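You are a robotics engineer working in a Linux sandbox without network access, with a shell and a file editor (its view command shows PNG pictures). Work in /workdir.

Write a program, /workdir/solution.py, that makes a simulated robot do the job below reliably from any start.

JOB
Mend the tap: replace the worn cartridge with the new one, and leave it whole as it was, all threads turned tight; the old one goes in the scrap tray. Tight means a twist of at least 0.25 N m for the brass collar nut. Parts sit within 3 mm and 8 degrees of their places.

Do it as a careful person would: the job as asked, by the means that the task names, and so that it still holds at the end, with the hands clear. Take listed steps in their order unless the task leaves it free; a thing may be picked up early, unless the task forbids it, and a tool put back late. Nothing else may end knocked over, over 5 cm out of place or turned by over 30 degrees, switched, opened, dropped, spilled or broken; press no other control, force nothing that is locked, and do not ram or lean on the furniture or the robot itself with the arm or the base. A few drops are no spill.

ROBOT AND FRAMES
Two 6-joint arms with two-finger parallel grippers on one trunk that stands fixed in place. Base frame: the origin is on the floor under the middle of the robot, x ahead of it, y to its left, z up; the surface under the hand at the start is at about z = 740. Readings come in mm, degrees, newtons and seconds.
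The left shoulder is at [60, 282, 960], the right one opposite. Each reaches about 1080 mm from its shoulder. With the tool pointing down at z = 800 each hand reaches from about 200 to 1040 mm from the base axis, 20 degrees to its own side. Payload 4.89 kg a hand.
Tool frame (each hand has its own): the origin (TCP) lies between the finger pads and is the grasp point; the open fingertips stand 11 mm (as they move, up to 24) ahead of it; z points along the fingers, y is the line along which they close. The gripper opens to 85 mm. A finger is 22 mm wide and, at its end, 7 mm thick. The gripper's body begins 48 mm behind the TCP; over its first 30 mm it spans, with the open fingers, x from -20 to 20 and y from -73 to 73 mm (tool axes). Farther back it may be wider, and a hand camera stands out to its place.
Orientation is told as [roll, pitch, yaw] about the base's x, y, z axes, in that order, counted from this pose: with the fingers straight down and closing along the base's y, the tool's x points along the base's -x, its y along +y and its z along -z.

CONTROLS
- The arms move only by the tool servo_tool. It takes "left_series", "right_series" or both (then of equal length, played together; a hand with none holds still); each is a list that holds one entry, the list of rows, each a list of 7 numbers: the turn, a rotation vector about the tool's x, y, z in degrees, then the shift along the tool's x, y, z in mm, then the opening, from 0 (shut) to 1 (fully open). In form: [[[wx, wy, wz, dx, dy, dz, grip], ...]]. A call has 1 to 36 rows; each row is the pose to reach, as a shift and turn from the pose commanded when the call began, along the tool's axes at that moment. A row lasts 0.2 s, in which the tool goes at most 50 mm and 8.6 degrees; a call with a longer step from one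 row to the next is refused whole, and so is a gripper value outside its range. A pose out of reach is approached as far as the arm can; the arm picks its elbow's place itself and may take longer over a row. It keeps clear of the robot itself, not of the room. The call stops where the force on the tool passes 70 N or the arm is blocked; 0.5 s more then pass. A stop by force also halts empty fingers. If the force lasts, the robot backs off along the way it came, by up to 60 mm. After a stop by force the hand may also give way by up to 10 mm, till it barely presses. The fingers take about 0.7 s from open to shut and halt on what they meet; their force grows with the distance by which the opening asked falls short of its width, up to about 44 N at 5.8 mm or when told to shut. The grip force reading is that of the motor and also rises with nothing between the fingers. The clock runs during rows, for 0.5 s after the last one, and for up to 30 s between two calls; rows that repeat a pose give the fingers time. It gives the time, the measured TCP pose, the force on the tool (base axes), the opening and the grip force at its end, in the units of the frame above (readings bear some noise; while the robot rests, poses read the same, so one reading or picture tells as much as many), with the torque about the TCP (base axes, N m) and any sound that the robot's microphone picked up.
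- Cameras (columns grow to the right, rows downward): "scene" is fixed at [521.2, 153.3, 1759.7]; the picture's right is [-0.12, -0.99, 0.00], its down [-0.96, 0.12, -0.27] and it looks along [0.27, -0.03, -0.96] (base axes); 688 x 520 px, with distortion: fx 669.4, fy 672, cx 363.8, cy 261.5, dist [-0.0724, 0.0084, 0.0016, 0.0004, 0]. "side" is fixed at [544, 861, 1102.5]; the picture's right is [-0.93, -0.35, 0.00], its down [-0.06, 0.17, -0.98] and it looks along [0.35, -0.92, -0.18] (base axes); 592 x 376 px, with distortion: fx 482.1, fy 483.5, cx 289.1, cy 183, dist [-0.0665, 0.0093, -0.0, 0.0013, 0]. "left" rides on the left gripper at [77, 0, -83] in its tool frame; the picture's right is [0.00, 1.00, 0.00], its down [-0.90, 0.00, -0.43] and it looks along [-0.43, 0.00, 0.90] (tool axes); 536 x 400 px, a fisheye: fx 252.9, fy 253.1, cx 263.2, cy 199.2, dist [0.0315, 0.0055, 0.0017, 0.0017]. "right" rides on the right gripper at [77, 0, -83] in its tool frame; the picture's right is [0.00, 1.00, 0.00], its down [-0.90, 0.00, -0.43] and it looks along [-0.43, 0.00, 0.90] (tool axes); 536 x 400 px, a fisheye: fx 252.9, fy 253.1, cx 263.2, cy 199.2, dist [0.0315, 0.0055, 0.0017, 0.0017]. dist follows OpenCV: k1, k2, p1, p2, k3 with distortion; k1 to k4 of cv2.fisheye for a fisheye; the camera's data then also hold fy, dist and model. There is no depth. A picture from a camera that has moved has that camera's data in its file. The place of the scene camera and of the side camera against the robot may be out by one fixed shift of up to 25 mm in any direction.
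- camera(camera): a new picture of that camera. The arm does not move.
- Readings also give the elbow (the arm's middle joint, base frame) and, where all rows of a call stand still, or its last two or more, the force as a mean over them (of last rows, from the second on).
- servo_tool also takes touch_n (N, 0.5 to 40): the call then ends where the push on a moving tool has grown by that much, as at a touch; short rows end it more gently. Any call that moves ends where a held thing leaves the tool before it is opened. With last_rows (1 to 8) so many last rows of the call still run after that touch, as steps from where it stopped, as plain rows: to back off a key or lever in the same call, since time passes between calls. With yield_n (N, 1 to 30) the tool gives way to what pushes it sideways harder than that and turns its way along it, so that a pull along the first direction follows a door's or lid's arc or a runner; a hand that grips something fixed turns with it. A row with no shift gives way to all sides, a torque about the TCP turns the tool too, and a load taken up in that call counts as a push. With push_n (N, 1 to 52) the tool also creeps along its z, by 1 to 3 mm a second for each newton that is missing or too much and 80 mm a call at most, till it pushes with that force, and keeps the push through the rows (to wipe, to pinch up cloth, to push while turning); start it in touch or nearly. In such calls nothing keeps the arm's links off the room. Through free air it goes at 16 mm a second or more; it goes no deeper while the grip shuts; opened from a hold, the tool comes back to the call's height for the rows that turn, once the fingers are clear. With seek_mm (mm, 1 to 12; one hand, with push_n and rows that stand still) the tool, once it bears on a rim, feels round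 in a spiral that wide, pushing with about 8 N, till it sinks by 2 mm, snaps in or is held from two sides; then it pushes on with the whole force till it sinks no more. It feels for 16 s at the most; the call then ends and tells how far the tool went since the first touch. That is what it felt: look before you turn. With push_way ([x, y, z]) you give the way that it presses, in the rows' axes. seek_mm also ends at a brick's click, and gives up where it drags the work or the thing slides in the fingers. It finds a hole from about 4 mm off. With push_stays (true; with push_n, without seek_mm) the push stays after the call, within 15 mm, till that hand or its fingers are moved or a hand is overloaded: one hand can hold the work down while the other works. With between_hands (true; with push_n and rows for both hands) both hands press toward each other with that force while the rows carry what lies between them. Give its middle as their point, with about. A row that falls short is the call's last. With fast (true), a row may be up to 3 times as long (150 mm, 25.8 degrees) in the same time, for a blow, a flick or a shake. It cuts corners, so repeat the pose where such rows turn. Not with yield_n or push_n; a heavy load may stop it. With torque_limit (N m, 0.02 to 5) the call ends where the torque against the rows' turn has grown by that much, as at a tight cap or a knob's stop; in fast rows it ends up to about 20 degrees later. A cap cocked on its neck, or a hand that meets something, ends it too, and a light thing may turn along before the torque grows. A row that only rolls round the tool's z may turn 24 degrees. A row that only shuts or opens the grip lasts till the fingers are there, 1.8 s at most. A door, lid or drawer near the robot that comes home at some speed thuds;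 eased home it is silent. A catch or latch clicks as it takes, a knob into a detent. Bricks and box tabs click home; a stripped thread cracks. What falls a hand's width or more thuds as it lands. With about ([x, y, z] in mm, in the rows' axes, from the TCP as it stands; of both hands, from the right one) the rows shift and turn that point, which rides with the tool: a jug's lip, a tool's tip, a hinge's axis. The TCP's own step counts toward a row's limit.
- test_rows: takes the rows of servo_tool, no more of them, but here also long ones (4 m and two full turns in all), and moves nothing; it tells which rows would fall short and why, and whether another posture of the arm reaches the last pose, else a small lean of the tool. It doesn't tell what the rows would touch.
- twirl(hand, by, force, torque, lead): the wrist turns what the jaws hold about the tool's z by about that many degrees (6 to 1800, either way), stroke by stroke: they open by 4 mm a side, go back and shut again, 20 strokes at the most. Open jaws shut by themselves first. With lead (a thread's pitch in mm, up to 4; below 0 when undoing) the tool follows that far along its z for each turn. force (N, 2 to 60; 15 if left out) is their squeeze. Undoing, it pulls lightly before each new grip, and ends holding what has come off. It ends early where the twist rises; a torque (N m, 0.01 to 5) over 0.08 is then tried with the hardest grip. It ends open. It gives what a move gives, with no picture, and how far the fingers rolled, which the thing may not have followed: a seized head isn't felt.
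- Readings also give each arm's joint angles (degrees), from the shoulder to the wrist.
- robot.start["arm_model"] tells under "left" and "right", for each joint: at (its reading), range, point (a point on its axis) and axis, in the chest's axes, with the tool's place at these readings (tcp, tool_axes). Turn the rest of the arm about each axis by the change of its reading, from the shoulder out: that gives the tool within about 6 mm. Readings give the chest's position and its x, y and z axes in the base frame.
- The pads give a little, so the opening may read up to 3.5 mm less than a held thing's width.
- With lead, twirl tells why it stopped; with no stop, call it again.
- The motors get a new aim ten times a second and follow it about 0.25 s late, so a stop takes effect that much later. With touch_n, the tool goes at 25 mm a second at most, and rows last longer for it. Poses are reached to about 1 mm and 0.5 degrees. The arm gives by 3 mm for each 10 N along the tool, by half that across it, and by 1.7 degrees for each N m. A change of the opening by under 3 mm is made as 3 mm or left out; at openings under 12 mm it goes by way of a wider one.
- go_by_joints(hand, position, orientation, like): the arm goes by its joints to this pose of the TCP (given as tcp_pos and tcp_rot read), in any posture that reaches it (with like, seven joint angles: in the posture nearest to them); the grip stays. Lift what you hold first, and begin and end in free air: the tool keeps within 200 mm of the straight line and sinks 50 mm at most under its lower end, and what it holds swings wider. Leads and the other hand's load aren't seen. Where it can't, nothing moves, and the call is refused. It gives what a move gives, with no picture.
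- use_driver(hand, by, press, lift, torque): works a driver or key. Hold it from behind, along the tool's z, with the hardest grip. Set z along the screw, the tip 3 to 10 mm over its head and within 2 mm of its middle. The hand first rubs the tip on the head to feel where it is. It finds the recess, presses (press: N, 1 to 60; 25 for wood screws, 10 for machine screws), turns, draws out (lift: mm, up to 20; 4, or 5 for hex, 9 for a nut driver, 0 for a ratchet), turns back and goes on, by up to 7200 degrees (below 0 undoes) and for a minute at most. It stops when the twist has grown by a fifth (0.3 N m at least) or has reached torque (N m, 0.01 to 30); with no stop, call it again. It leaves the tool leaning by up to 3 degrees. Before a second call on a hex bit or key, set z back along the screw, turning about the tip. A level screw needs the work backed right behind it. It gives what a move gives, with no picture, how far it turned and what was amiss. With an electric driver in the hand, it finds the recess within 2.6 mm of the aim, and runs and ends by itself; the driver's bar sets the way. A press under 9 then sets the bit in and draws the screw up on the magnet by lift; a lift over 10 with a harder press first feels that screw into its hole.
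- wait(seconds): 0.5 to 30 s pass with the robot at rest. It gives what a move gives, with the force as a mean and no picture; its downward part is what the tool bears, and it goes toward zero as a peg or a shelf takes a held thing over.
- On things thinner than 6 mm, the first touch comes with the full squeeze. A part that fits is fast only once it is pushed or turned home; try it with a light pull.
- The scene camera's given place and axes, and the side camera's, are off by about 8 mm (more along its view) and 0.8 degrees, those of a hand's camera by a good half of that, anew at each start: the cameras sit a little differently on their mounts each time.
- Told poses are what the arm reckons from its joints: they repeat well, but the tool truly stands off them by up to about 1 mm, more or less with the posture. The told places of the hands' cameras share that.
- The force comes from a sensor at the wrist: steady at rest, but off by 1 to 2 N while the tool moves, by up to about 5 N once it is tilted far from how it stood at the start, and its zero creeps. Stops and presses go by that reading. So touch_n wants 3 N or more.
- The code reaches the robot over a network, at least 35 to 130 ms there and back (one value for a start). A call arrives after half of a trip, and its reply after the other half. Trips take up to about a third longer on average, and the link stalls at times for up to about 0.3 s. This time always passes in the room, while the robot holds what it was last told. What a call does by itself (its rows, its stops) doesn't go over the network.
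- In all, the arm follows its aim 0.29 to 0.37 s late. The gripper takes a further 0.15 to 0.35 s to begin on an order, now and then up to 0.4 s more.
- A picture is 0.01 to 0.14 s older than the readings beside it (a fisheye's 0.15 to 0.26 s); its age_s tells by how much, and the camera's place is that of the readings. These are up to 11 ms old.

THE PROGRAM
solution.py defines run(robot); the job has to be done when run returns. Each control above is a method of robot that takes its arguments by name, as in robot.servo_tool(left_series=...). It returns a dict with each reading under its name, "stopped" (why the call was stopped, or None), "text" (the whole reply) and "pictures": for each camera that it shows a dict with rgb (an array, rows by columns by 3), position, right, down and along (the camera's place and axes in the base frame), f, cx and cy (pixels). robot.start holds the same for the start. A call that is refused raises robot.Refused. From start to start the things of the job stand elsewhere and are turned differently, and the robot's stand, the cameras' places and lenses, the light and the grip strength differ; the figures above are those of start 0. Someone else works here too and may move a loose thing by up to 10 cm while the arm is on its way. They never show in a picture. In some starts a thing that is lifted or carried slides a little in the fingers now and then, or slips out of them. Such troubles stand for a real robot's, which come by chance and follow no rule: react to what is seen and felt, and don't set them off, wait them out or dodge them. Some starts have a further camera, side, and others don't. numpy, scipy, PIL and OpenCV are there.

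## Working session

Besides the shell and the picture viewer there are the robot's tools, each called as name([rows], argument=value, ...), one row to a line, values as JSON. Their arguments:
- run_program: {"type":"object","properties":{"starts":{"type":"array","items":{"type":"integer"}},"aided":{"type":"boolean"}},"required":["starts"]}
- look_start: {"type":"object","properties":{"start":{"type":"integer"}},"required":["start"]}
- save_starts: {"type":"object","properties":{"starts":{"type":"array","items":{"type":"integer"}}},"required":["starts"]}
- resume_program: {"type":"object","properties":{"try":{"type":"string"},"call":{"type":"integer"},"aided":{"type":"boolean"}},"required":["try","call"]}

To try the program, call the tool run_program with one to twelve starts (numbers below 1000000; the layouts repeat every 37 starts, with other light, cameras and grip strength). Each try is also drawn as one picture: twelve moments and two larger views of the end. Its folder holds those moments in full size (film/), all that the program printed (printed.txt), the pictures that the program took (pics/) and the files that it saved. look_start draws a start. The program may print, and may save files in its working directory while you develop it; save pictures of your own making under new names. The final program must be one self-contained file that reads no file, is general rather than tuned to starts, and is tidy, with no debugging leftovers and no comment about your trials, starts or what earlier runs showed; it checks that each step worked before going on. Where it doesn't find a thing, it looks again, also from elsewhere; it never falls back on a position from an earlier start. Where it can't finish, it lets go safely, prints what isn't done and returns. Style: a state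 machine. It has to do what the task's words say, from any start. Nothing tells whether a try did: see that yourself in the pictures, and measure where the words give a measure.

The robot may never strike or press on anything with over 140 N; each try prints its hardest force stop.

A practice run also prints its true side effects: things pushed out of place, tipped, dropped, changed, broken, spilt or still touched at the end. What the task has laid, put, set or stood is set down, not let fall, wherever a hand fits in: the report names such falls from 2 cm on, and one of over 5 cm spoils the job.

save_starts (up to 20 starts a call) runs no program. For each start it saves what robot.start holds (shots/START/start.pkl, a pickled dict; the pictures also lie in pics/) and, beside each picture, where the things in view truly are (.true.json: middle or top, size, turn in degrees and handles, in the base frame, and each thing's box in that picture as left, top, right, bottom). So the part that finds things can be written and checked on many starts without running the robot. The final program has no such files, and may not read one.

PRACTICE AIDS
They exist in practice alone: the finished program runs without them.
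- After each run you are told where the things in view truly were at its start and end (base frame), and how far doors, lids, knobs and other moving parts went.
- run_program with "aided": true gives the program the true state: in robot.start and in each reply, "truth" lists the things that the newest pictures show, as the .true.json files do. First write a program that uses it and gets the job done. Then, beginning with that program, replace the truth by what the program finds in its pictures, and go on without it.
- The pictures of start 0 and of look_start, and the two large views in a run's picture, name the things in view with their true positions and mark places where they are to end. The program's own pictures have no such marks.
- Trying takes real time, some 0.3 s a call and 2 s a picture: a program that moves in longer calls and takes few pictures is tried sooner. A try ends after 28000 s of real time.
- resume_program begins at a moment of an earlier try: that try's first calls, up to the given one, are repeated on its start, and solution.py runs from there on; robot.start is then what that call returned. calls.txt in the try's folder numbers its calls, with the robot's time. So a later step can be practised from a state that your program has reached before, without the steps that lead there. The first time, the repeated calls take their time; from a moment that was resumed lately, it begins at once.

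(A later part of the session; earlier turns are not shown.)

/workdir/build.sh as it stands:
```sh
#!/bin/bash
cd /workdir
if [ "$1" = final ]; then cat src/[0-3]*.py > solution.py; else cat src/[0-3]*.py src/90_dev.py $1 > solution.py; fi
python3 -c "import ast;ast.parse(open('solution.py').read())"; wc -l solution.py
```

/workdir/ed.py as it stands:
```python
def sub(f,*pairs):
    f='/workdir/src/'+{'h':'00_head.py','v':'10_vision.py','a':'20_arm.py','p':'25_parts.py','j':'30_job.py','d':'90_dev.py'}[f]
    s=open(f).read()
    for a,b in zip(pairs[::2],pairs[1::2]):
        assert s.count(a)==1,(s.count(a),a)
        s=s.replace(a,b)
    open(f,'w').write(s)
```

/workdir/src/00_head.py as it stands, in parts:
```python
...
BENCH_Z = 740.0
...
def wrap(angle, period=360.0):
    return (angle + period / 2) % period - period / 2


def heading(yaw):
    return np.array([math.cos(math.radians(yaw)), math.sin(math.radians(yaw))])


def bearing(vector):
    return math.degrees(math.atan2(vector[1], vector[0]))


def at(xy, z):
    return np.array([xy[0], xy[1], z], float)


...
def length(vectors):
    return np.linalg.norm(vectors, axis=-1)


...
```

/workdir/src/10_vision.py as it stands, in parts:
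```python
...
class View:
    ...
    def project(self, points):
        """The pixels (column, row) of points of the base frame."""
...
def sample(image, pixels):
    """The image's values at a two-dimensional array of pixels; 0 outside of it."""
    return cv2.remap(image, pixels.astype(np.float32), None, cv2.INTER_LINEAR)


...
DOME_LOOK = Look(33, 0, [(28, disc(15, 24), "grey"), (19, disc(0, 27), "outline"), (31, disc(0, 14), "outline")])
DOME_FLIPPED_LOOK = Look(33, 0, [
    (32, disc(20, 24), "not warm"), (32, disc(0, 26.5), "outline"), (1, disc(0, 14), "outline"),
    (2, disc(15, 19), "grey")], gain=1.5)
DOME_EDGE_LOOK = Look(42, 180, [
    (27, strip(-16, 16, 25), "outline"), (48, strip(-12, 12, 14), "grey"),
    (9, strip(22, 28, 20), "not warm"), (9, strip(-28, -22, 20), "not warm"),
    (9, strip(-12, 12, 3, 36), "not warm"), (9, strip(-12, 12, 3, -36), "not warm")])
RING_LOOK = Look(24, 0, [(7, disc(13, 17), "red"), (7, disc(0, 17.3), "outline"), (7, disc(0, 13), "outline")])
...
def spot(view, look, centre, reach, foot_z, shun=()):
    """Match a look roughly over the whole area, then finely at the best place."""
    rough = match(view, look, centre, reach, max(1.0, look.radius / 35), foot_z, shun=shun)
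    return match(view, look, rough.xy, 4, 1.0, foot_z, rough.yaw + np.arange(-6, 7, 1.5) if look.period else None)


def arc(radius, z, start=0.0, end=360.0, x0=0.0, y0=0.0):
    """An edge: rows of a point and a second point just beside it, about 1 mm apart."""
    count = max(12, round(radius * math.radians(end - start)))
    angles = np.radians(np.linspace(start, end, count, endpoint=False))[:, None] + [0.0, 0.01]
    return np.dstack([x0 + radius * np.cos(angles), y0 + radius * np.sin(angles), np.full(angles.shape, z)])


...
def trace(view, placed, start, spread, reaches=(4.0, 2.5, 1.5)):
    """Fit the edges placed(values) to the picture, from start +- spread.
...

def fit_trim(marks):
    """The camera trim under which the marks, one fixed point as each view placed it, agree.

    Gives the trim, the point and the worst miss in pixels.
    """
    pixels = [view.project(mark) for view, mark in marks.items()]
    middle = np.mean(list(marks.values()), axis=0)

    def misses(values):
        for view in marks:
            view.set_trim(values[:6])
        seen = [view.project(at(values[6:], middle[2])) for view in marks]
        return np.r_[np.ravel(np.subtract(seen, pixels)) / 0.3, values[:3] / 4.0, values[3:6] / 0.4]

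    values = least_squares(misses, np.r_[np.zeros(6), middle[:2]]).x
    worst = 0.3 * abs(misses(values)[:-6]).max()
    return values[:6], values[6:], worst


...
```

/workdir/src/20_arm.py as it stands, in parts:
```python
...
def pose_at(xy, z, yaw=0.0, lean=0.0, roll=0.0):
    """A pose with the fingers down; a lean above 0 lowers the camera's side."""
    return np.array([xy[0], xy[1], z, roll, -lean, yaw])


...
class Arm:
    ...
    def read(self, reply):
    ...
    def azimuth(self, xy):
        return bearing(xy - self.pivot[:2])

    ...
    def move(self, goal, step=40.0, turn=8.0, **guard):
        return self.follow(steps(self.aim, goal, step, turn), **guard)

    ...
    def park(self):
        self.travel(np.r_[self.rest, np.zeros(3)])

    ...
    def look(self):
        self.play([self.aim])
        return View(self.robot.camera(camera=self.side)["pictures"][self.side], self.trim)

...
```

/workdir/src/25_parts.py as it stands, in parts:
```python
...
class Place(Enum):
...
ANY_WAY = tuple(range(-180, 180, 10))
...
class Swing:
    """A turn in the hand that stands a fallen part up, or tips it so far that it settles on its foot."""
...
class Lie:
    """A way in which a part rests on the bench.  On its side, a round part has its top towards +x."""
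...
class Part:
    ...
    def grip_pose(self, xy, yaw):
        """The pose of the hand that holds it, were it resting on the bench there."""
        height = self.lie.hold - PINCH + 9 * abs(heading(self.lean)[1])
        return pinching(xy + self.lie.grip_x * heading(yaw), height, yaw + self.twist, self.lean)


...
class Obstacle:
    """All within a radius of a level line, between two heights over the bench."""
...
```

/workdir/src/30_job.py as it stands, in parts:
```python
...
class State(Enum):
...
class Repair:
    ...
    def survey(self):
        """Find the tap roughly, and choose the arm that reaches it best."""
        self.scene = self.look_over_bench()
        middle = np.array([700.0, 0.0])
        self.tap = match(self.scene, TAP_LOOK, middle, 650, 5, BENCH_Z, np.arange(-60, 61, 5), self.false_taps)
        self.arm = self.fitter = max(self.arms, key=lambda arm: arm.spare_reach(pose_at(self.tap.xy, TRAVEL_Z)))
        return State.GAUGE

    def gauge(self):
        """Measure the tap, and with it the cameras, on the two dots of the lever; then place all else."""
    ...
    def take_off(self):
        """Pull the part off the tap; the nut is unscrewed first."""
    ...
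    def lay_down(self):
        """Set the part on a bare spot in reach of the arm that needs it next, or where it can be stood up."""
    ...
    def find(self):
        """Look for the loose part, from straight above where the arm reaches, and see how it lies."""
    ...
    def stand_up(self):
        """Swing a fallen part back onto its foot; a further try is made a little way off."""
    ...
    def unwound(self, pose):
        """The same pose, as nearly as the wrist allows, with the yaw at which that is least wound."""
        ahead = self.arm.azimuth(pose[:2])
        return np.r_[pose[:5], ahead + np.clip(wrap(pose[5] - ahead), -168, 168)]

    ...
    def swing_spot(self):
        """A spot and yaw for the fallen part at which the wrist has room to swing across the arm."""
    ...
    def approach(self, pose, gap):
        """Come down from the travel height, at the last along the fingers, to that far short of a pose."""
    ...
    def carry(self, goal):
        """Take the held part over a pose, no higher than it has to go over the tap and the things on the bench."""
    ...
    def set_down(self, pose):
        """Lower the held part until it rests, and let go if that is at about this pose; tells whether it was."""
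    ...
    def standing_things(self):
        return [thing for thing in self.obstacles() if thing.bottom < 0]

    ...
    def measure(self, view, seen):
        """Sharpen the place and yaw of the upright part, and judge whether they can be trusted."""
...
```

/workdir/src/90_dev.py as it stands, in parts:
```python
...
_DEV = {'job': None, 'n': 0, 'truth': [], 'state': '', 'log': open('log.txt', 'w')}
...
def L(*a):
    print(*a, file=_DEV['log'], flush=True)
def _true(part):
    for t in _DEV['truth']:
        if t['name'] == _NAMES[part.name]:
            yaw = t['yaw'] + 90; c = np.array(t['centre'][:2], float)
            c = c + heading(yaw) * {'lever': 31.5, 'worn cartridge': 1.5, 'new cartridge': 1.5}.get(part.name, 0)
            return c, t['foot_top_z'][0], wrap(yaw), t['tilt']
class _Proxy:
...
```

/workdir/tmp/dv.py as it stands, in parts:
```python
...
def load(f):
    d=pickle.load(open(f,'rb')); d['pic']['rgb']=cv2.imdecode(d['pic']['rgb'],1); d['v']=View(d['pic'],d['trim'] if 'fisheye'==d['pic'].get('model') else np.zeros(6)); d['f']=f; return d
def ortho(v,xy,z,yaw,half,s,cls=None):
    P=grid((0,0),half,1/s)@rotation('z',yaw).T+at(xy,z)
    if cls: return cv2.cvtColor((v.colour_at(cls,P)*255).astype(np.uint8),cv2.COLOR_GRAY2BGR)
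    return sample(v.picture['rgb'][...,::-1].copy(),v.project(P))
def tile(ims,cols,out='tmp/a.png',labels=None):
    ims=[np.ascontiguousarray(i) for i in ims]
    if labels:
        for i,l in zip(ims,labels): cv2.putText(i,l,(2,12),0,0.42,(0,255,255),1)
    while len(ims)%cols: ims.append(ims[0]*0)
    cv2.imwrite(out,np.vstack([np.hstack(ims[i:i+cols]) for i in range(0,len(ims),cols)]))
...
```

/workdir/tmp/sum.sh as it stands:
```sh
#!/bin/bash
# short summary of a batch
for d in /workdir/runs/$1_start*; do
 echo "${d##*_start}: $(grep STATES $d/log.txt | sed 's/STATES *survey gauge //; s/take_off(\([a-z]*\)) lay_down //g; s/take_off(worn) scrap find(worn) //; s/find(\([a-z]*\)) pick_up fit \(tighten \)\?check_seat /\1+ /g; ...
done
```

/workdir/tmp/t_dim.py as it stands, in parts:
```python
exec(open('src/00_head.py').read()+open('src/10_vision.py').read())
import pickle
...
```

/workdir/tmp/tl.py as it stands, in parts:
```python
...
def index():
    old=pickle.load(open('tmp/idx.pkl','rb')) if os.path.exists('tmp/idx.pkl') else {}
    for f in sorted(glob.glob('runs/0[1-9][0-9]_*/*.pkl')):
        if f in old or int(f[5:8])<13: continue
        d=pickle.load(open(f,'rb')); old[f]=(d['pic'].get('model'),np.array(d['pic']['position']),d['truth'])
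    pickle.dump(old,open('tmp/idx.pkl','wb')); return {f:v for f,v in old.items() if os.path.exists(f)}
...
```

View /workdir/tmp/a.png

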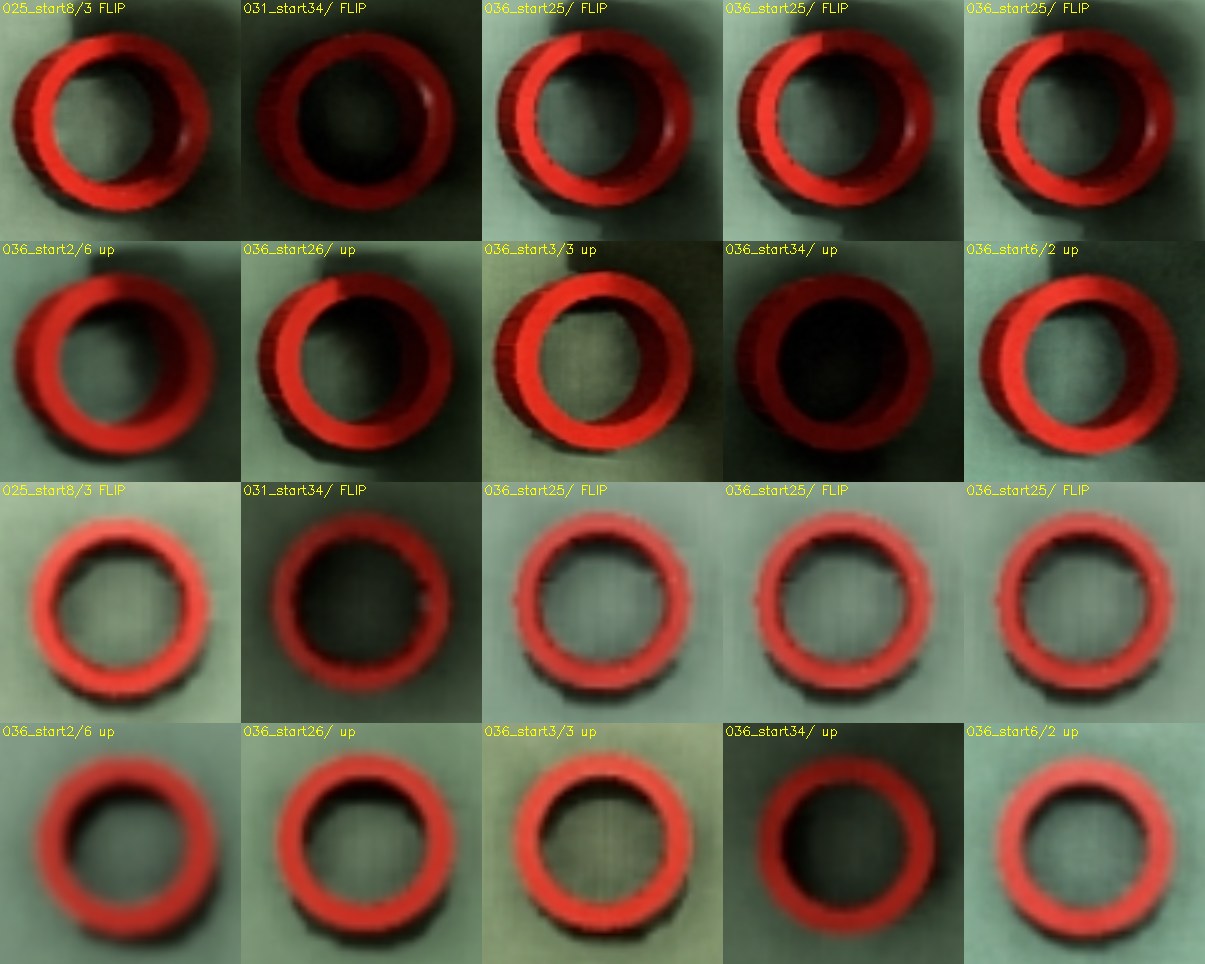

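```bash
cd /workdir && cat > exp19.py <<'E'
def run(robot):
    job=_DEV['job']=Repair(_Proxy(robot)); job.survey(); job.gauge(); arm=job.arm
    try:
      for part in job.parts[:3]:
        job.part=part; job.goal=Place.TAP; job.take_off()
        if part is not job.ring: job.lay_down()
      up=part.upright; flip=Lie(up.look,8,33.6,24.5,ANY_WAY,Swing((12,17),(-60,60)))
      part.lie=flip; job.lay_down(); yaw=part.yaw
      def ringlook():
        part.lie=up; job.laid_for_swing=None; job.find(); L('EXP',_true(part))
        arm.opening=55.6; az=arm.azimuth(part.xy); job.approach(pose_at(part.xy,BENCH_Z+24.5,az),17)
        for t in (0,-130,-65,65,130):
            arm.move(pose_at(part.xy,BENCH_Z+41.6,az+t),turn=20); arm.look()
      ringlook()
      for k in range(2):
        part.lie=flip; part.yaw=yaw; job.stand_up()
        if k==0: ringlook()
      part.lie=up; job.find(); L('EXP',_true(part))
    except (Dropped,Blocked,Stuck) as e: L('EXP',repr(e))
    arm.park()
E
./build.sh exp19.py; grep -A8 "== FIT stop" runs/025_start8/log.txt | grep feel_down | cut -c1-170 | tail -2
```

```text
1451 solution.py
366 t796 l feel_down<fit {'touch_n': 6.0} [683.1 330.4 869.9] [ 0.2  0.  10.3] F [0 0 1] Tz 0.0 w 34.5 | part x0.0 y0.6 h24.9 yaw98 tilt180 foot845 stopped in row 26 (lef
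```

run_program(starts=[100,102,103,106,108,113,114,116,119,125], aided=true)

```text
start 100: the program ran to its end; ended at 263 s after 142 calls; force stops 0; side effects: none; picture: runs/037_start100/film.png
truly, at the start (base frame, mm): new cartridge middle [822.0, -119.0, 775.0], turned 12.0 degrees; chrome dome cover middle [756.0, 10.0, 844.0], turned -94.0 degrees; chrome tap lever middle [725.0, 12.0, 875.0], turned -94.0 degrees; scrap tray inside top [525.0, -42.0, 744.0], turned -132.0 degrees; scrap tray middle [525.0, -42.0, 751.0], turned -132.0 degrees
truly, at the end (base frame, mm): new cartridge middle [822.0, -119.0, 775.0], turned 12.0 degrees; red stop ring middle [700.0, -431.0, 744.0], turned -65.0 degrees; brass collar nut middle [756.0, 10.0, 837.0], turned -94.0 degrees; chrome dome cover middle [626.0, 145.0, 756.0], turned -94.0 degrees; chrome tap lever middle [665.0, -163.0, 754.0], turned -94.0 degrees; worn cartridge middle [755.0, 10.0, 841.0], turned -94.0 degrees; scrap tray inside top [525.0, -42.0, 744.0], turned -132.0 degrees

start 102: the program ran to its end; ended at 272 s after 146 calls; force stops 1, the hardest at 70 N; side effects: none; picture: runs/037_start102/film.png
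truly, at the start (base frame, mm): new cartridge middle [668.0, 116.0, 775.0], turned -107.0 degrees; chrome dome cover middle [745.0, 279.0, 844.0], turned -80.0 degrees; chrome tap lever middle [714.0, 274.0, 875.0], turned -80.0 degrees; scrap tray inside top [781.0, 1.0, 744.0], turned -86.0 degrees
truly, at the end (base frame, mm): new cartridge middle [668.0, 116.0, 775.0], turned -107.0 degrees; red stop ring middle [673.0, 733.0, 744.0], turned -129.0 degrees; brass collar nut middle [745.0, 279.0, 837.0], turned -80.0 degrees; chrome dome cover middle [685.0, 454.0, 756.0], turned -81.0 degrees; chrome tap lever middle [539.0, 214.0, 754.0], turned -80.0 degrees; worn cartridge middle [744.0, 279.0, 841.0], turned -80.0 degrees; scrap tray inside top [781.0, 1.0, 744.0], turned -86.0 degrees

start 103: the program ran to its end; ended at 269 s after 143 calls; force stops 0; side effects: none; picture: runs/037_start103/film.png
truly, at the start (base frame, mm): new cartridge middle [737.0, 122.0, 775.0], turned 147.0 degrees; chrome dome cover middle [889.0, 100.0, 844.0], turned -92.0 degrees; chrome tap lever middle [857.0, 102.0, 875.0], turned -92.0 degrees; scrap tray inside top [814.0, -112.0, 744.0], turned -75.0 degrees; scrap tray middle [814.0, -112.0, 751.0], turned -75.0 degrees
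truly, at the end (base frame, mm): new cartridge middle [737.0, 122.0, 775.0], turned 147.0 degrees; red stop ring middle [695.0, 546.0, 744.0], turned -130.0 degrees; brass collar nut middle [889.0, 100.0, 837.0], turned -92.0 degrees; chrome dome cover middle [654.0, 31.0, 756.0], turned -92.0 degrees; chrome tap lever middle [798.0, 277.0, 754.0], turned -92.0 degrees; worn cartridge middle [888.0, 100.0, 841.0], turned -92.0 degrees; scrap tray inside top [814.0, -112.0, 744.0], turned -75.0 degrees

start 106: the program ran to its end; ended at 274 s after 143 calls; force stops 0; side effects: none; picture: runs/037_start106/film.png
truly, at the start (base frame, mm): new cartridge middle [640.0, 223.0, 775.0], turned -113.0 degrees; chrome dome cover middle [863.0, 230.0, 844.0], turned -89.0 degrees; chrome tap lever middle [832.0, 230.0, 875.0], turned -89.0 degrees; scrap tray inside top [790.0, -52.0, 744.0], turned 126.0 degrees; scrap tray middle [790.0, -52.0, 751.0], turned 126.0 degrees
truly, at the end (base frame, mm): new cartridge middle [640.0, 223.0, 775.0], turned -113.0 degrees; red stop ring middle [709.0, 672.0, 744.0], turned -179.0 degrees; brass collar nut middle [863.0, 230.0, 837.0], turned -89.0 degrees; chrome dome cover middle [703.0, 125.0, 756.0], turned -89.0 degrees; chrome tap lever middle [772.0, 405.0, 754.0], turned -89.0 degrees; worn cartridge middle [862.0, 230.0, 841.0], turned -89.0 degrees; scrap tray inside top [790.0, -52.0, 744.0], turned 126.0 degrees

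start 108: the program ran to its end; ended at 263 s after 143 calls; force stops 0; side effects: none; picture: runs/037_start108/film.png
truly, at the start (base frame, mm): new cartridge middle [766.0, -232.0, 775.0], turned 123.0 degrees; chrome dome cover middle [748.0, -73.0, 844.0], turned -102.0 degrees; chrome tap lever middle [717.0, -67.0, 875.0], turned -102.0 degrees; scrap tray inside top [642.0, -359.0, 744.0], turned -73.0 degrees; scrap tray middle [642.0, -359.0, 751.0], turned -73.0 degrees
truly, at the end (base frame, mm): new cartridge middle [766.0, -232.0, 775.0], turned 123.0 degrees; red stop ring middle [554.0, -622.0, 744.0], turned -86.0 degrees; brass collar nut middle [748.0, -73.0, 837.0], turned -102.0 degrees; chrome dome cover middle [633.0, 71.0, 756.0], turned -102.0 degrees; chrome tap lever middle [543.0, -127.0, 754.0], turned -102.0 degrees; worn cartridge middle [747.0, -73.0, 841.0], turned -102.0 degrees; scrap tray inside top [642.0, -359.0, 744.0], turned -73.0 degrees; scrap tray middle [642.0, -359.0, 751.0], turned -73.0 degrees

start 113: the program ran to its end; ended at 268 s after 143 calls; force stops 1, the hardest at 70 N; side effects: none; picture: runs/037_start113/film.png
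truly, at the start (base frame, mm): new cartridge middle [588.0, -63.0, 775.0], turned 8.0 degrees; chrome dome cover middle [756.0, 66.0, 844.0], turned -101.0 degrees; chrome tap lever middle [725.0, 72.0, 875.0], turned -101.0 degrees; scrap tray inside top [718.0, -126.0, 744.0], turned 17.0 degrees; scrap tray middle [718.0, -126.0, 751.0], turned 17.0 degrees
truly, at the end (base frame, mm): new cartridge middle [588.0, -63.0, 775.0], turned 8.0 degrees; red stop ring middle [642.0, 479.0, 744.0], turned -134.0 degrees; brass collar nut middle [756.0, 66.0, 837.0], turned -101.0 degrees; chrome dome cover middle [696.0, 241.0, 756.0], turned -101.0 degrees; chrome tap lever middle [540.0, 72.0, 754.0], turned -101.0 degrees; worn cartridge middle [754.0, 67.0, 841.0], turned -101.0 degrees; scrap tray inside top [718.0, -126.0, 744.0], turned 17.0 degrees

start 114: the program ran to its end; ended at 275 s after 143 calls; force stops 0; side effects: none; picture: runs/037_start114/film.png
truly, at the start (base frame, mm): new cartridge middle [531.0, 27.0, 775.0], turned -154.0 degrees; chrome dome cover middle [731.0, 117.0, 844.0], turned -91.0 degrees; chrome tap lever middle [699.0, 117.0, 875.0], turned -91.0 degrees; scrap tray inside top [755.0, -215.0, 744.0], turned -98.0 degrees; scrap tray middle [755.0, -215.0, 751.0], turned -98.0 degrees
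truly, at the end (base frame, mm): new cartridge middle [531.0, 27.0, 775.0], turned -154.0 degrees; red stop ring middle [576.0, 499.0, 744.0], turned -161.0 degrees; brass collar nut middle [731.0, 117.0, 837.0], turned -91.0 degrees; chrome dome cover middle [791.0, 292.0, 756.0], turned -91.0 degrees; chrome tap lever middle [524.0, 177.0, 754.0], turned -91.0 degrees; worn cartridge middle [729.0, 117.0, 841.0], turned -91.0 degrees; scrap tray inside top [755.0, -215.0, 744.0], turned -98.0 degrees

start 116: the program ran to its end; ended at 276 s after 143 calls; force stops 0; side effects: none; picture: runs/037_start116/film.png
truly, at the start (base frame, mm): new cartridge middle [904.0, 245.0, 775.0], turned -138.0 degrees; chrome dome cover middle [800.0, 219.0, 844.0], turned -77.0 degrees; chrome tap lever middle [769.0, 212.0, 875.0], turned -77.0 degrees; scrap tray inside top [788.0, -40.0, 744.0], turned 132.0 degrees
truly, at the end (base frame, mm): new cartridge middle [904.0, 245.0, 775.0], turned -138.0 degrees; red stop ring middle [697.0, 637.0, 744.0], turned -136.0 degrees; brass collar nut middle [800.0, 219.0, 837.0], turned -77.0 degrees; chrome dome cover middle [740.0, 394.0, 756.0], turned -78.0 degrees; chrome tap lever middle [594.0, 152.0, 754.0], turned -77.0 degrees; worn cartridge middle [799.0, 219.0, 841.0], turned -77.0 degrees; scrap tray inside top [788.0, -40.0, 744.0], turned 132.0 degrees

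start 119: the program ran to its end; ended at 269 s after 143 calls; force stops 0; side effects: none; picture: runs/037_start119/film.png
truly, at the start (base frame, mm): new cartridge middle [511.0, 259.0, 775.0], turned -56.0 degrees; chrome dome cover middle [683.0, 330.0, 844.0], turned -79.0 degrees; chrome tap lever middle [652.0, 324.0, 875.0], turned -79.0 degrees; scrap tray inside top [737.0, 3.0, 744.0], turned -55.0 degrees
truly, at the end (base frame, mm): new cartridge middle [511.0, 259.0, 775.0], turned -56.0 degrees; red stop ring middle [626.0, 733.0, 744.0], turned -111.0 degrees; brass collar nut middle [683.0, 330.0, 837.0], turned -79.0 degrees; chrome dome cover middle [683.0, 515.0, 756.0], turned -79.0 degrees; chrome tap lever middle [477.0, 385.0, 754.0], turned -79.0 degrees; worn cartridge middle [681.0, 330.0, 841.0], turned -79.0 degrees; scrap tray inside top [737.0, 3.0, 744.0], turned -55.0 degrees

start 125: the program ran to its end; ended at 265 s after 141 calls; force stops 0; side effects: none; picture: runs/037_start125/film.png
truly, at the start (base frame, mm): new cartridge middle [889.0, -335.0, 775.0], turned -114.0 degrees; chrome dome cover middle [877.0, -142.0, 844.0], turned -104.0 degrees; chrome tap lever middle [847.0, -134.0, 875.0], turned -104.0 degrees; scrap tray inside top [705.0, -223.0, 744.0], turned 110.0 degrees; scrap tray middle [705.0, -223.0, 751.0], turned 110.0 degrees
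truly, at the end (base frame, mm): new cartridge middle [889.0, -335.0, 775.0], turned -114.0 degrees; red stop ring middle [715.0, -660.0, 744.0], turned -43.0 degrees; brass collar nut middle [877.0, -142.0, 837.0], turned -104.0 degrees; chrome dome cover middle [782.0, -406.0, 756.0], turned -104.0 degrees; chrome tap lever middle [712.0, -4.0, 754.0], turned -104.0 degrees; worn cartridge middle [876.0, -141.0, 841.0], turned -104.0 degrees; scrap tray inside top [705.0, -223.0, 744.0], turned 110.0 degrees
```

```bash
cd /workdir && for d in runs/037_*; do echo ${d##*t} $(grep EXP $d/log.txt | sed 's/.*, //'); done; ls runs/037_start100 | grep stop | tr '\n' ' '
```

```text
100 0) 180) 0)
102 0) 180) 0)
103 0) 180) 0)
106 0) 180) 0)
108 0) 180) 0)
113 0) 180) 0)
114 0) EXP None 0)
116 0) 180) 0)
119 0) 180) 0)
125 0) 180) 0)
074_look_from_above_stop.pkl 081_ringlook_stop.pkl 084_ringlook_stop.pkl 087_ringlook_stop.pkl 090_ringlook_stop.pkl 093_ringlook_stop.pkl 107_look_from_above_stop.pkl 114_ringlook_stop.pkl 117_ringlook_stop.pkl 120_ringlook_stop.pkl 123_ringlook_stop.pkl 126_ringlook_stop.pkl 140_look_from_above_stop.pkl 
```

```bash
cd /workdir && cat > tmp/rg2.py <<'E'
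exec(open('tmp/dv.py').read())
def feats(v,xy):
    def placed(p): return np.vstack([arc(13.3,8)*[p[2],p[2],1],arc(17.5,8)*[p[3],p[3],1]])+at(p[:2],BENCH_Z)
    p,sh=trace(v,placed,[*xy,1,1],np.array([3,3,.2,.2]))
    far=bearing(p[:2]-v.position[:2])
    P=np.array([[at(p[:2]+r*heading(far+a),BENCH_Z+8) for a in range(-60,61,4)] for r in np.arange(9,17.1,.25)])
    im=sample(v.image,v.project(P)); g=im[...,1:].mean(axis=2)
    gl=(g[14:21].max(0)-np.maximum(g[8:11].mean(0),g[24:27].mean(0))).max()
    return p[2]*13.3,p[3]*17.5,gl,im
rows=[];S=[]
for r in sorted(glob.glob('runs/037_*')):
    fs=sorted(glob.glob(r+'/*ringlook*')); F=[]
    for f in fs: d=load(f); F.append(feats(d['v'],d['xy']))
    print(r[-3:],'rin',np.array([f[0] for f in F]).round(1),'gl',np.array([f[2] for f in F]).round().astype(int))
    rows.append(np.hstack([cv2.resize(np.pad(f[3],((1,1),(1,1),(0,0))),(110,70)) for f in F]))
cv2.imwrite('tmp/a.png',np.vstack(rows)[...,::-1])
E
python3 tmp/rg2.py
```

```text
100 rin [13.  12.9 13.  13.  13.  13.3 13.1 13.4 13.4 13.2] gl [ 1  2  2  2  2 12  0  0  1  2]
102 rin [13.  12.9 12.9 13.  12.9 13.1 13.8 13.  13.  13.3] gl [  2   1   3   2   2  35 -41  23  39   1]
103 rin [12.8 12.8 12.9 12.8 12.8 13.  13.8 13.2 13.  12.9] gl [  1  -4   1   2   2  26 -50   4  29   3]
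106 rin [13.  12.9 12.9 12.9 13.  13.3 13.8 13.3 13.1 13.3] gl [  2  -6   1   3   3  38 -72  15  40   3]
108 rin [12.9 12.9 12.9 12.9 12.9 13.3 13.  13.2 13.  13. ] gl [ 1  3  2  3  2 18  2  1 34  7]
113 rin [13.  12.8 12.9 13.  12.8 13.1 13.9 13.1 13.2 13.2] gl [  3  -5   2   2   2  22 -67   0  28   2]
114 rin [12.9 12.8 13.  12.9 12.9 13.3 13.8 13.3 13.2 13.2] gl [  2  -5   0   2   1  10 -50  -3  12   4]
116 rin [13.  12.9 13.  13.  13.  13.1 13.8 13.4 13.1 13.2] gl [  2  -4   4   2   4  34 -64   4  53   7]
119 rin [13.  12.9 12.9 13.  12.9 13.2 13.9 13.1 13.2 13.4] gl [  4   1   4   4   3  50 -52  22  44   3]
125 rin [13.  13.  13.  13.  12.9 13.3 13.3 13.5 13.1 13.1] gl [ 2  2  3  2  2 19  1  2 26  6][ WARN:0@3.903] global loadsave.cpp:1063 imwrite_ Unsupported depth image for selected encoder is fallbacked to CV_8U.
```

View /workdir/tmp/a.png

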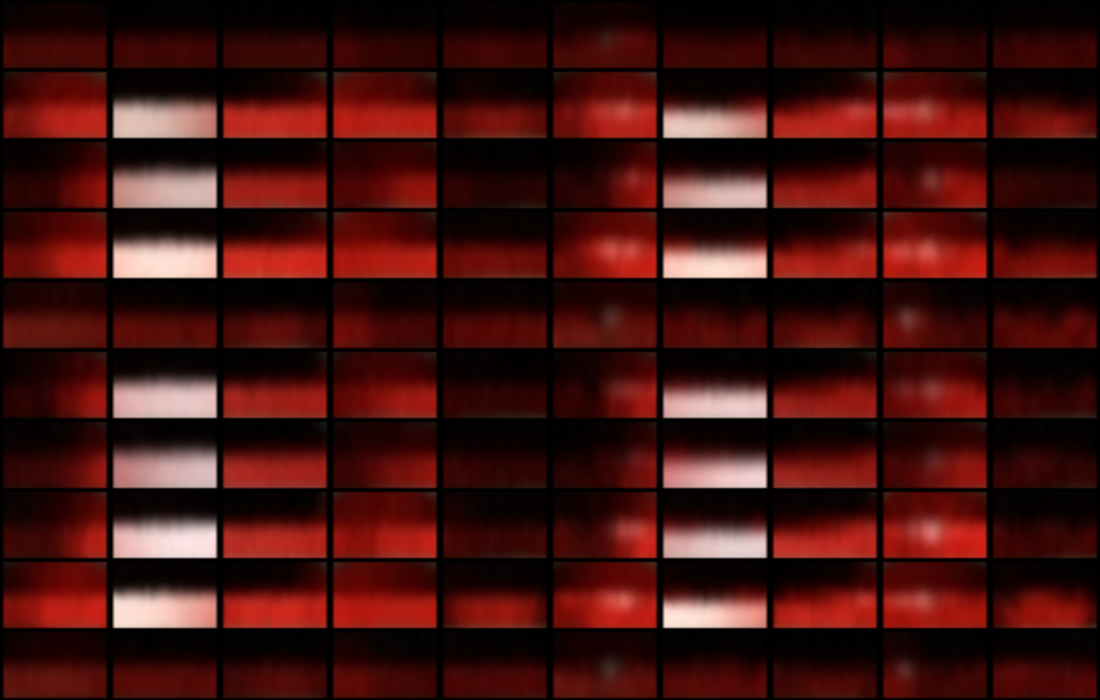

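```bash
cd /workdir && python3 - <<'E'
from ed import sub
sub('v','''def fit_trim(marks):''','''def shows_chamfer(view, xy):
    """Whether a close view of the stop ring shows the chamfer of its underside, by a glint or a wider bore."""
    def placed(values):
        return np.vstack([arc(13, 0) * values[2] / 13, arc(17, 0) * values[3] / 17]) + at(values[:2], BENCH_Z + 8)

    (x, y, bore, _), _ = trace(view, placed, [*xy, 13.3, 17.5], 3.0)
    far = bearing((x, y) - view.position[:2])

    def lightness(*radii):
        rim = [[at((x, y) + radius * heading(far + turn), BENCH_Z + 8) for turn in range(-60, 61, 4)]
               for radius in radii]
        return sample(view.image, view.project(np.array(rim)))[..., 1:].mean(axis=2).max(axis=0)

    glint = lightness(12.5, 13, 13.5, 14) - lightness(11.25, 15.25)
    return glint.max() > 9 or bore > 13.25


def fit_trim(marks):''')
sub('p','''Swing((17, 4), (-25, 25)))]''','''Swing((17, 4), (-25, 25))),
            Lie(RING_LOOK, 8, 33.6, 24.5, ANY_WAY, Swing((12, 17), (-60, 60)))]''',
'''    measured: bool = False ''','''    tumbled: bool = False   # whether it may have turned over in a fall
    measured: bool = False ''')
sub('j','''    STAND_UP = auto()
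''','''    CHECK_FACE = auto()
    STAND_UP = auto()
''','''            State.FIND: self.find, State.STAND_UP: self.stand_up, State.PICK_UP: self.pick_up,
            State.DRAG_CLEAR: self.drag_clear, State.FIT: self.fit, State.TIGHTEN: self.tighten,
            State.CHECK_SEAT: self.check_seat, State.RECOVER: self.recover, State.LET_GO: self.let_go,
            State.WITHDRAW: self.withdraw,
''','''            State.FIND: self.find, State.CHECK_FACE: self.check_face, State.STAND_UP: self.stand_up,
            State.PICK_UP: self.pick_up, State.DRAG_CLEAR: self.drag_clear, State.FIT: self.fit,
            State.TIGHTEN: self.tighten, State.CHECK_SEAT: self.check_seat, State.RECOVER: self.recover,
            State.LET_GO: self.let_go, State.WITHDRAW: self.withdraw,
''','''as_left = best[1] is part.lie and''','''as_left = best[1].look is part.lie.look and''',
'''            self.measure(view, seen)
        elif self.laid_for_swing and length(part.xy - self.laid_for_swing.xy) < 30:
            if abs(wrap(part.yaw - self.laid_for_swing.yaw, 180)) < 12:
                return State.STAND_UP
''','''            self.measure(view, seen)
            if part is self.ring and part.tumbled:
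                return State.CHECK_FACE
        elif self.lies_for_swing():
            return State.STAND_UP
''','''    def stand_up(self):''','''    def check_face(self):
        """Look closely which face of the fallen stop ring is up; without room for that, it is moved first."""
        arm, part = self.arm, self.part
        poses = [pose_at(part.xy, BENCH_Z + 42, arm.azimuth(part.xy) + turn) for turn in (65, 30, 0)]
        arm.opening, part.measured = part.lie.width + 22, False
        if any(map(self.hindrance, poses)):
            return State.PICK_UP
        self.approach(poses[0], 0)
        if any(arm.move(pose) and shows_chamfer(arm.look(), part.xy) for pose in poses):
            part.lie = part.lies[-1]
            return State.STAND_UP if self.lies_for_swing() else State.PICK_UP
        part.tumbled = False
        return State.CHOOSE

    def stand_up(self):''',
'''        part.place, part.xy = Place.BENCH, arm.pose[:2]
''','''        part.place, part.xy, part.tumbled = Place.BENCH, arm.pose[:2], True
''','''    def use(self, arm):''','''    def lies_for_swing(self):
        """Whether the fallen part lies as it was put to be stood up."""
        part, laid = self.part, self.laid_for_swing
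        return laid is not None and length(part.xy - laid.xy) < 30 and abs(wrap(part.yaw - laid.yaw, 180)) < 12

    def use(self, arm):''',
'''            sightings = {lie: spot(view, lie.look, xy, 140, BENCH_Z, self.standing_things()) for lie in self.part.lies}
''','''            behind_tap = Obstacle(self.tap.xy, self.tap.xy + 0.6 * (self.tap.xy - view.position[:2]), 29, 0)
            shun = self.standing_things() + [behind_tap]
            sightings = {lie: spot(view, lie.look, xy, 140, BENCH_Z, shun) for lie in self.part.lies}
''')
E
cat > tmp/rg3.py <<'E'
exec(open('tmp/dv.py').read())
src=open('src/10_vision.py').read(); a=src.index('def shows_chamfer'); exec(src[a:src.index('def fit_trim')].replace('return glint.max() > 9 or bore > 13.25','return glint.max(), bore'))
R={0:[],1:[]}
for f in sorted(glob.glob('runs/0[123]*/*pick_up_stop.pkl')+glob.glob('runs/037*/*ringlook*')):
    d=pickle.load(open(f,'rb'))
    if d.get('tr') is None or d['tr'][1]>741 or 3<d['tr'][3]<177 or length(d['tr'][0]-d['pose'][:2])>4 or d['pose'][2]>790: continue
    d=load(f); R[int(d['tr'][3]>90)].append((*shows_chamfer(d['v'],d['xy']),f))
for k in R:
    a=np.array([r[:2] for r in R[k]]); print(k,len(a),'glint',np.sort(a[:,0])[-6:],'bore',np.sort(a[:,1])[-6:])
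out=[]
for f in sorted(glob.glob('runs/036_start2/*above_dome.pkl'))[:20]:
    d=load(f); t=d['tap'][0]; v=d['v']; b=Obstacle(t,t+0.6*(t-v.position[:2]),29,0)
    s=[max((spot(v,l,v.position[:2],140,BENCH_Z,sh) for l in (DOME_LOOK,DOME_FLIPPED_LOOK,DOME_EDGE_LOOK)),key=lambda s:s.score) for sh in ([Obstacle(t,t,29,0)],[b])]
    out.append('%.2f>%.2f@%d,%d'%(s[0].score,s[1].score,*s[1].xy))
print(*out)
E
python3 tmp/rg3.py
```

```text
0 151 glint [ 4.51  4.6   5.27  5.6   6.35 15.21] bore [13.09 13.1  13.11 13.12 13.12 13.14]
1 48 glint [38.67 40.03 44.84 48.45 51.21 51.8 ] bore [13.76 13.76 13.84 13.85 13.88 13.89]
0.57>0.57@586,72 0.55>0.55@800,102 0.63>0.63@585,-65 0.44>0.44@883,-87 0.52>0.52@798,104 0.59>0.53@835,-53 0.52>0.52@802,101 0.53>0.46@786,104 0.61>0.42@809,95 0.62>0.52@857,32 0.54>0.54@597,-67 0.38>0.38@756,-87 0.54>0.54@603,-51 0.48>0.48@800,101 0.53>0.53@803,106 0.44>0.44@740,135 0.48>0.48@805,100 0.57>0.57@800,104 0.60>0.60@584,-64 0.46>0.46@798,99
```

```bash
cd /workdir && python3 - <<'E'
s=open('tmp/rg3.py').read(); s=s[:s.index('out=[]')]
s+='''
w=max(R[0]); d=load(w[2]); print(w, d['pose'])
for r in sorted({x[2].split('/')[1] for x in R[1]}):
    v=[x for x in R[1] if r in x[2]]; v=[v[0],v[3]] if '037' in r else v
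    print(r[-7:],*['%.0f/%.2f'%x[:2] for x in v],end='; ')
import subprocess
tag=subprocess.getoutput("grep -B1 '783.78,  41.85' runs/036_start2/log.txt | grep -m1 PIC").split()[1]; e=load('runs/036_start2/'+tag+'.pkl'); t=e['tap'][0]; v=e['v']
print(tag,v.position,spot(v,DOME_LOOK,t,100,BENCH_Z,[Obstacle(t,t+0.6*(t-v.position[:2]),29,0)]))
tile([ortho(d['v'],d['tr'][0],748,d['pose'][5],30,5),ortho(v,t,760,0,100,1.5)],2,labels=['ring',tag])
'''
exec(s)
E
```

```text
0 151 glint [ 4.51  4.6   5.27  5.6   6.35 15.21] bore [13.09 13.1  13.11 13.12 13.12 13.14]
1 48 glint [38.67 40.03 44.84 48.45 51.21 51.8 ] bore [13.76 13.76 13.84 13.85 13.88 13.89]
(np.float32(15.210467), np.float64(13.074444355032778), 'runs/036_start19/290_pick_up_stop.pkl') [749.7 525.  781.8   0.1  -0.1 -35.8]
_start8 32/13.20; start34 40/13.11; start25 48/13.17; tart100 12/13.25 1/13.39; tart102 33/13.08 39/13.05; tart103 25/13.01 30/13.05; tart106 36/13.32 38/13.05; tart108 19/13.34 33/12.97; tart113 23/13.17 28/13.22; tart116 33/13.14 52/13.08; tart119 51/13.17 45/13.20; tart125 19/13.31 26/13.11; 325_look_from_above_dome [ 719.42  106.23 1009.46] Sighting(xy=array([800.75, 104.16]), yaw=np.float64(0.0), score=0.49657103419303894)
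```

View /workdir/tmp/a.png

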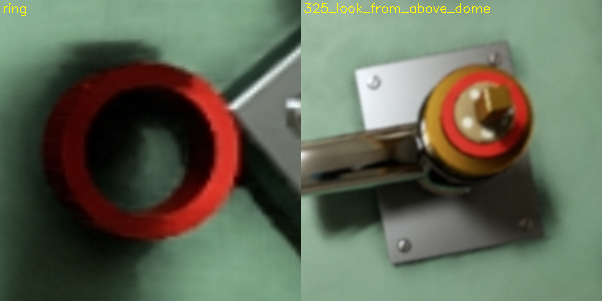

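```bash
cd /workdir && cat > exp20.py <<'E'
# lever and ring are left upside down when they are first laid down
DEV_MAX = 800
_lay = Repair.lay_down; _done = set()
def _flipping(job):
    part = job.part
    if part not in (job.lever, job.ring) or part.name in _done or part.lie is not part.upright: return _lay(job)
    _done.add(part.name); up = part.upright
    part.lie = part.lies[1]; xy, yaw = job.swing_spot(); part.lie = up
    yaw += 180 * (part is job.lever)
    pose = job.unwound(part.grip_pose(xy, yaw)); job.carry(pose); job.set_down(pose); part.xy, part.yaw = xy, yaw
    if part is job.lever:
        part.xy = part.xy - 38 * heading(yaw); part.yaw += 180
        part.lie = Lie(up.look, up.height, 27, up.hold, swing=Swing((19, 60), (-68, 68)))
    else: part.lie = part.lies[-1]
    job.stand_up(); part.lie = up; part.tumbled = True
    return State.CHOOSE
Repair.lay_down = _flipping
E
./build.sh exp20.py
```

```text
1490 solution.py
```

run_program(starts=[136,137,145,149,162,170], aided=true)

```text
start 136: the program ran to its end; ended at 913 s after 398 calls; force stops 0; side effects: none; picture: runs/038_start136/film.png
truly, at the start (base frame, mm): new cartridge middle [881.0, 63.0, 775.0], turned 34.0 degrees; chrome dome cover middle [899.0, 217.0, 844.0], turned -86.0 degrees; chrome tap lever middle [868.0, 214.0, 875.0], turned -86.0 degrees; scrap tray inside top [701.0, 81.0, 744.0], turned 108.0 degrees; scrap tray middle [701.0, 81.0, 751.0], turned 108.0 degrees
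truly, at the end (base frame, mm): new cartridge middle [898.0, 216.0, 841.0], turned -85.0 degrees; chrome dome cover middle [899.0, 217.0, 844.0], turned -86.0 degrees; chrome tap lever middle [869.0, 214.0, 875.0], turned -86.0 degrees; worn cartridge middle [700.0, 85.0, 779.0], turned -118.0 degrees; scrap tray inside top [701.0, 81.0, 744.0], turned 108.0 degrees
The tap is mended.
real 716

start 137: the program ran to its end; ended at 1063 s after 441 calls; force stops 0; side effects: none; picture: runs/038_start137/film.png
truly, at the start (base frame, mm): new cartridge middle [822.0, -119.0, 775.0], turned 12.0 degrees; chrome dome cover middle [756.0, 10.0, 844.0], turned -94.0 degrees; chrome tap lever middle [725.0, 12.0, 875.0], turned -94.0 degrees; scrap tray inside top [525.0, -42.0, 744.0], turned -132.0 degrees
truly, at the end (base frame, mm): new cartridge middle [755.0, 10.0, 841.0], turned -95.0 degrees; chrome dome cover middle [756.0, 10.0, 844.0], turned -94.0 degrees; chrome tap lever middle [725.0, 13.0, 875.0], turned -95.0 degrees; worn cartridge middle [527.0, -40.0, 779.0], turned -134.0 degrees; scrap tray inside top [525.0, -42.0, 744.0], turned -132.0 degrees
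The tap is mended.
real 806

start 145: the program ran to its end; ended at 823 s after 369 calls; force stops 0; side effects: none; picture: runs/038_start145/film.png
truly, at the start (base frame, mm): new cartridge middle [766.0, -232.0, 775.0], turned 123.0 degrees; chrome dome cover middle [748.0, -73.0, 844.0], turned -102.0 degrees; chrome tap lever middle [717.0, -67.0, 875.0], turned -102.0 degrees; scrap tray inside top [642.0, -359.0, 744.0], turned -73.0 degrees; scrap tray middle [642.0, -359.0, 751.0], turned -73.0 degrees
truly, at the end (base frame, mm): new cartridge middle [746.0, -73.0, 841.0], turned -98.0 degrees; chrome dome cover middle [748.0, -73.0, 844.0], turned -102.0 degrees; chrome tap lever middle [717.0, -69.0, 875.0], turned -98.0 degrees; worn cartridge middle [642.0, -359.0, 779.0], turned -83.0 degrees; scrap tray inside top [642.0, -359.0, 744.0], turned -73.0 degrees; scrap tray middle [642.0, -359.0, 751.0], turned -73.0 degrees
The lever slipped out of the fingers.
The tap is mended.
real 667

start 149: the program ran to its end; ended at 963 s after 407 calls; force stops 0; side effects: none; picture: runs/038_start149/film.png
truly, at the start (base frame, mm): new cartridge middle [736.0, -120.0, 775.0], turned -109.0 degrees; chrome dome cover middle [777.0, 50.0, 844.0], turned -98.0 degrees; chrome tap lever middle [746.0, 55.0, 875.0], turned -98.0 degrees; scrap tray inside top [606.0, -44.0, 744.0], turned -55.0 degrees; scrap tray middle [606.0, -44.0, 751.0], turned -55.0 degrees
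truly, at the end (base frame, mm): new cartridge middle [776.0, 50.0, 841.0], turned -97.0 degrees; chrome dome cover middle [777.0, 50.0, 844.0], turned -98.0 degrees; chrome tap lever middle [746.0, 54.0, 875.0], turned -97.0 degrees; worn cartridge middle [612.0, -45.0, 779.0], turned -130.0 degrees; scrap tray inside top [606.0, -44.0, 744.0], turned -55.0 degrees
The tap is mended.
real 729

start 162: the program ran to its end; ended at 1069 s after 485 calls; force stops 0; side effects: none; picture: runs/038_start162/film.png
truly, at the start (base frame, mm): new cartridge middle [889.0, -335.0, 775.0], turned -114.0 degrees; chrome dome cover middle [877.0, -142.0, 844.0], turned -104.0 degrees; chrome tap lever middle [847.0, -134.0, 875.0], turned -104.0 degrees; scrap tray inside top [705.0, -223.0, 744.0], turned 110.0 degrees
truly, at the end (base frame, mm): new cartridge middle [876.0, -141.0, 841.0], turned -105.0 degrees; chrome dome cover middle [877.0, -142.0, 844.0], turned -104.0 degrees; chrome tap lever middle [847.0, -133.0, 875.0], turned -105.0 degrees; worn cartridge middle [705.0, -223.0, 779.0], turned -73.0 degrees; scrap tray inside top [705.0, -223.0, 744.0], turned 110.0 degrees
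The tap is mended.
real 830

start 170: the program ran to its end; ended at 1006 s after 450 calls; force stops 0; side effects: none; picture: runs/038_start170/film.png
truly, at the start (base frame, mm): new cartridge middle [617.0, -168.0, 775.0], turned -5.0 degrees; chrome dome cover middle [799.0, 31.0, 844.0], turned -99.0 degrees; chrome tap lever middle [768.0, 36.0, 875.0], turned -99.0 degrees; scrap tray inside top [806.0, -208.0, 744.0], turned -108.0 degrees; scrap tray middle [806.0, -208.0, 751.0], turned -108.0 degrees
truly, at the end (base frame, mm): new cartridge middle [798.0, 31.0, 841.0], turned -98.0 degrees; chrome dome cover middle [799.0, 31.0, 844.0], turned -99.0 degrees; chrome tap lever middle [769.0, 36.0, 875.0], turned -99.0 degrees; worn cartridge middle [793.0, -192.0, 779.0], turned -129.0 degrees; scrap tray inside top [806.0, -208.0, 744.0], turned -108.0 degrees
The tap is mended.
real 777
```

```bash
cd /workdir && tmp/sum.sh 038 | sed 's/| Tq Tz [-0-9.]*//; s/find(\([a-z]*\))/F\1/g; s/pick_up/P/g; s/lay_down/L/g'; for d in runs/038_*; do grep -A6 "== FIT stop" $d/log.txt | grep "open_to<fit" | grep -o "tilt.*" | tail -1; done | tr '\n' ' '
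```

```text
136: take_off(lever) stand_up Flever P L Flever stand_up Flever take_off(stop) stand_up Fstop check_face P L Fstop check_face stand_up Fstop check_face Fstop new+ collar+ stop+ dome+ lever+    0
137: take_off(lever) stand_up Flever P L Flever stand_up Flever take_off(stop) stand_up Fstop check_face P L Fstop check_face stand_up Fstop check_face Fstop Fnew Fnew P L new+ collar+ stop+ dome+ lever+    0
145: take_off(lever) stand_up recover Flever take_off(stop) stand_up Fstop check_face P L Fstop check_face stand_up Fstop check_face Fstop new+ collar+ stop+ dome+ lever+    0
149: take_off(lever) stand_up Flever P L Flever stand_up Flever take_off(stop) stand_up Fstop check_face P L Fstop check_face stand_up Fstop check_face Fstop new+ collar+ stop+ dome+ lever+    0
162: take_off(lever) stand_up Flever P L Flever stand_up Flever take_off(stop) stand_up Fstop check_face P L Fstop check_face stand_up Fstop check_face Fstop Fnew P Fnew P Fnew P L new+ collar+ stop+ dome+ lever+    0
170: take_off(lever) stand_up Flever P L Flever stand_up Flever take_off(stop) stand_up Fstop check_face P L Fstop check_face stand_up Fstop check_face P L Fstop check_face stand_up Fstop check_face Fstop new+ collar+ stop+ dome+ lever+    0
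tilt0 foot845   tilt0 foot845   tilt0 foot845   tilt0 foot845   tilt0 foot845   tilt0 foot845   
```

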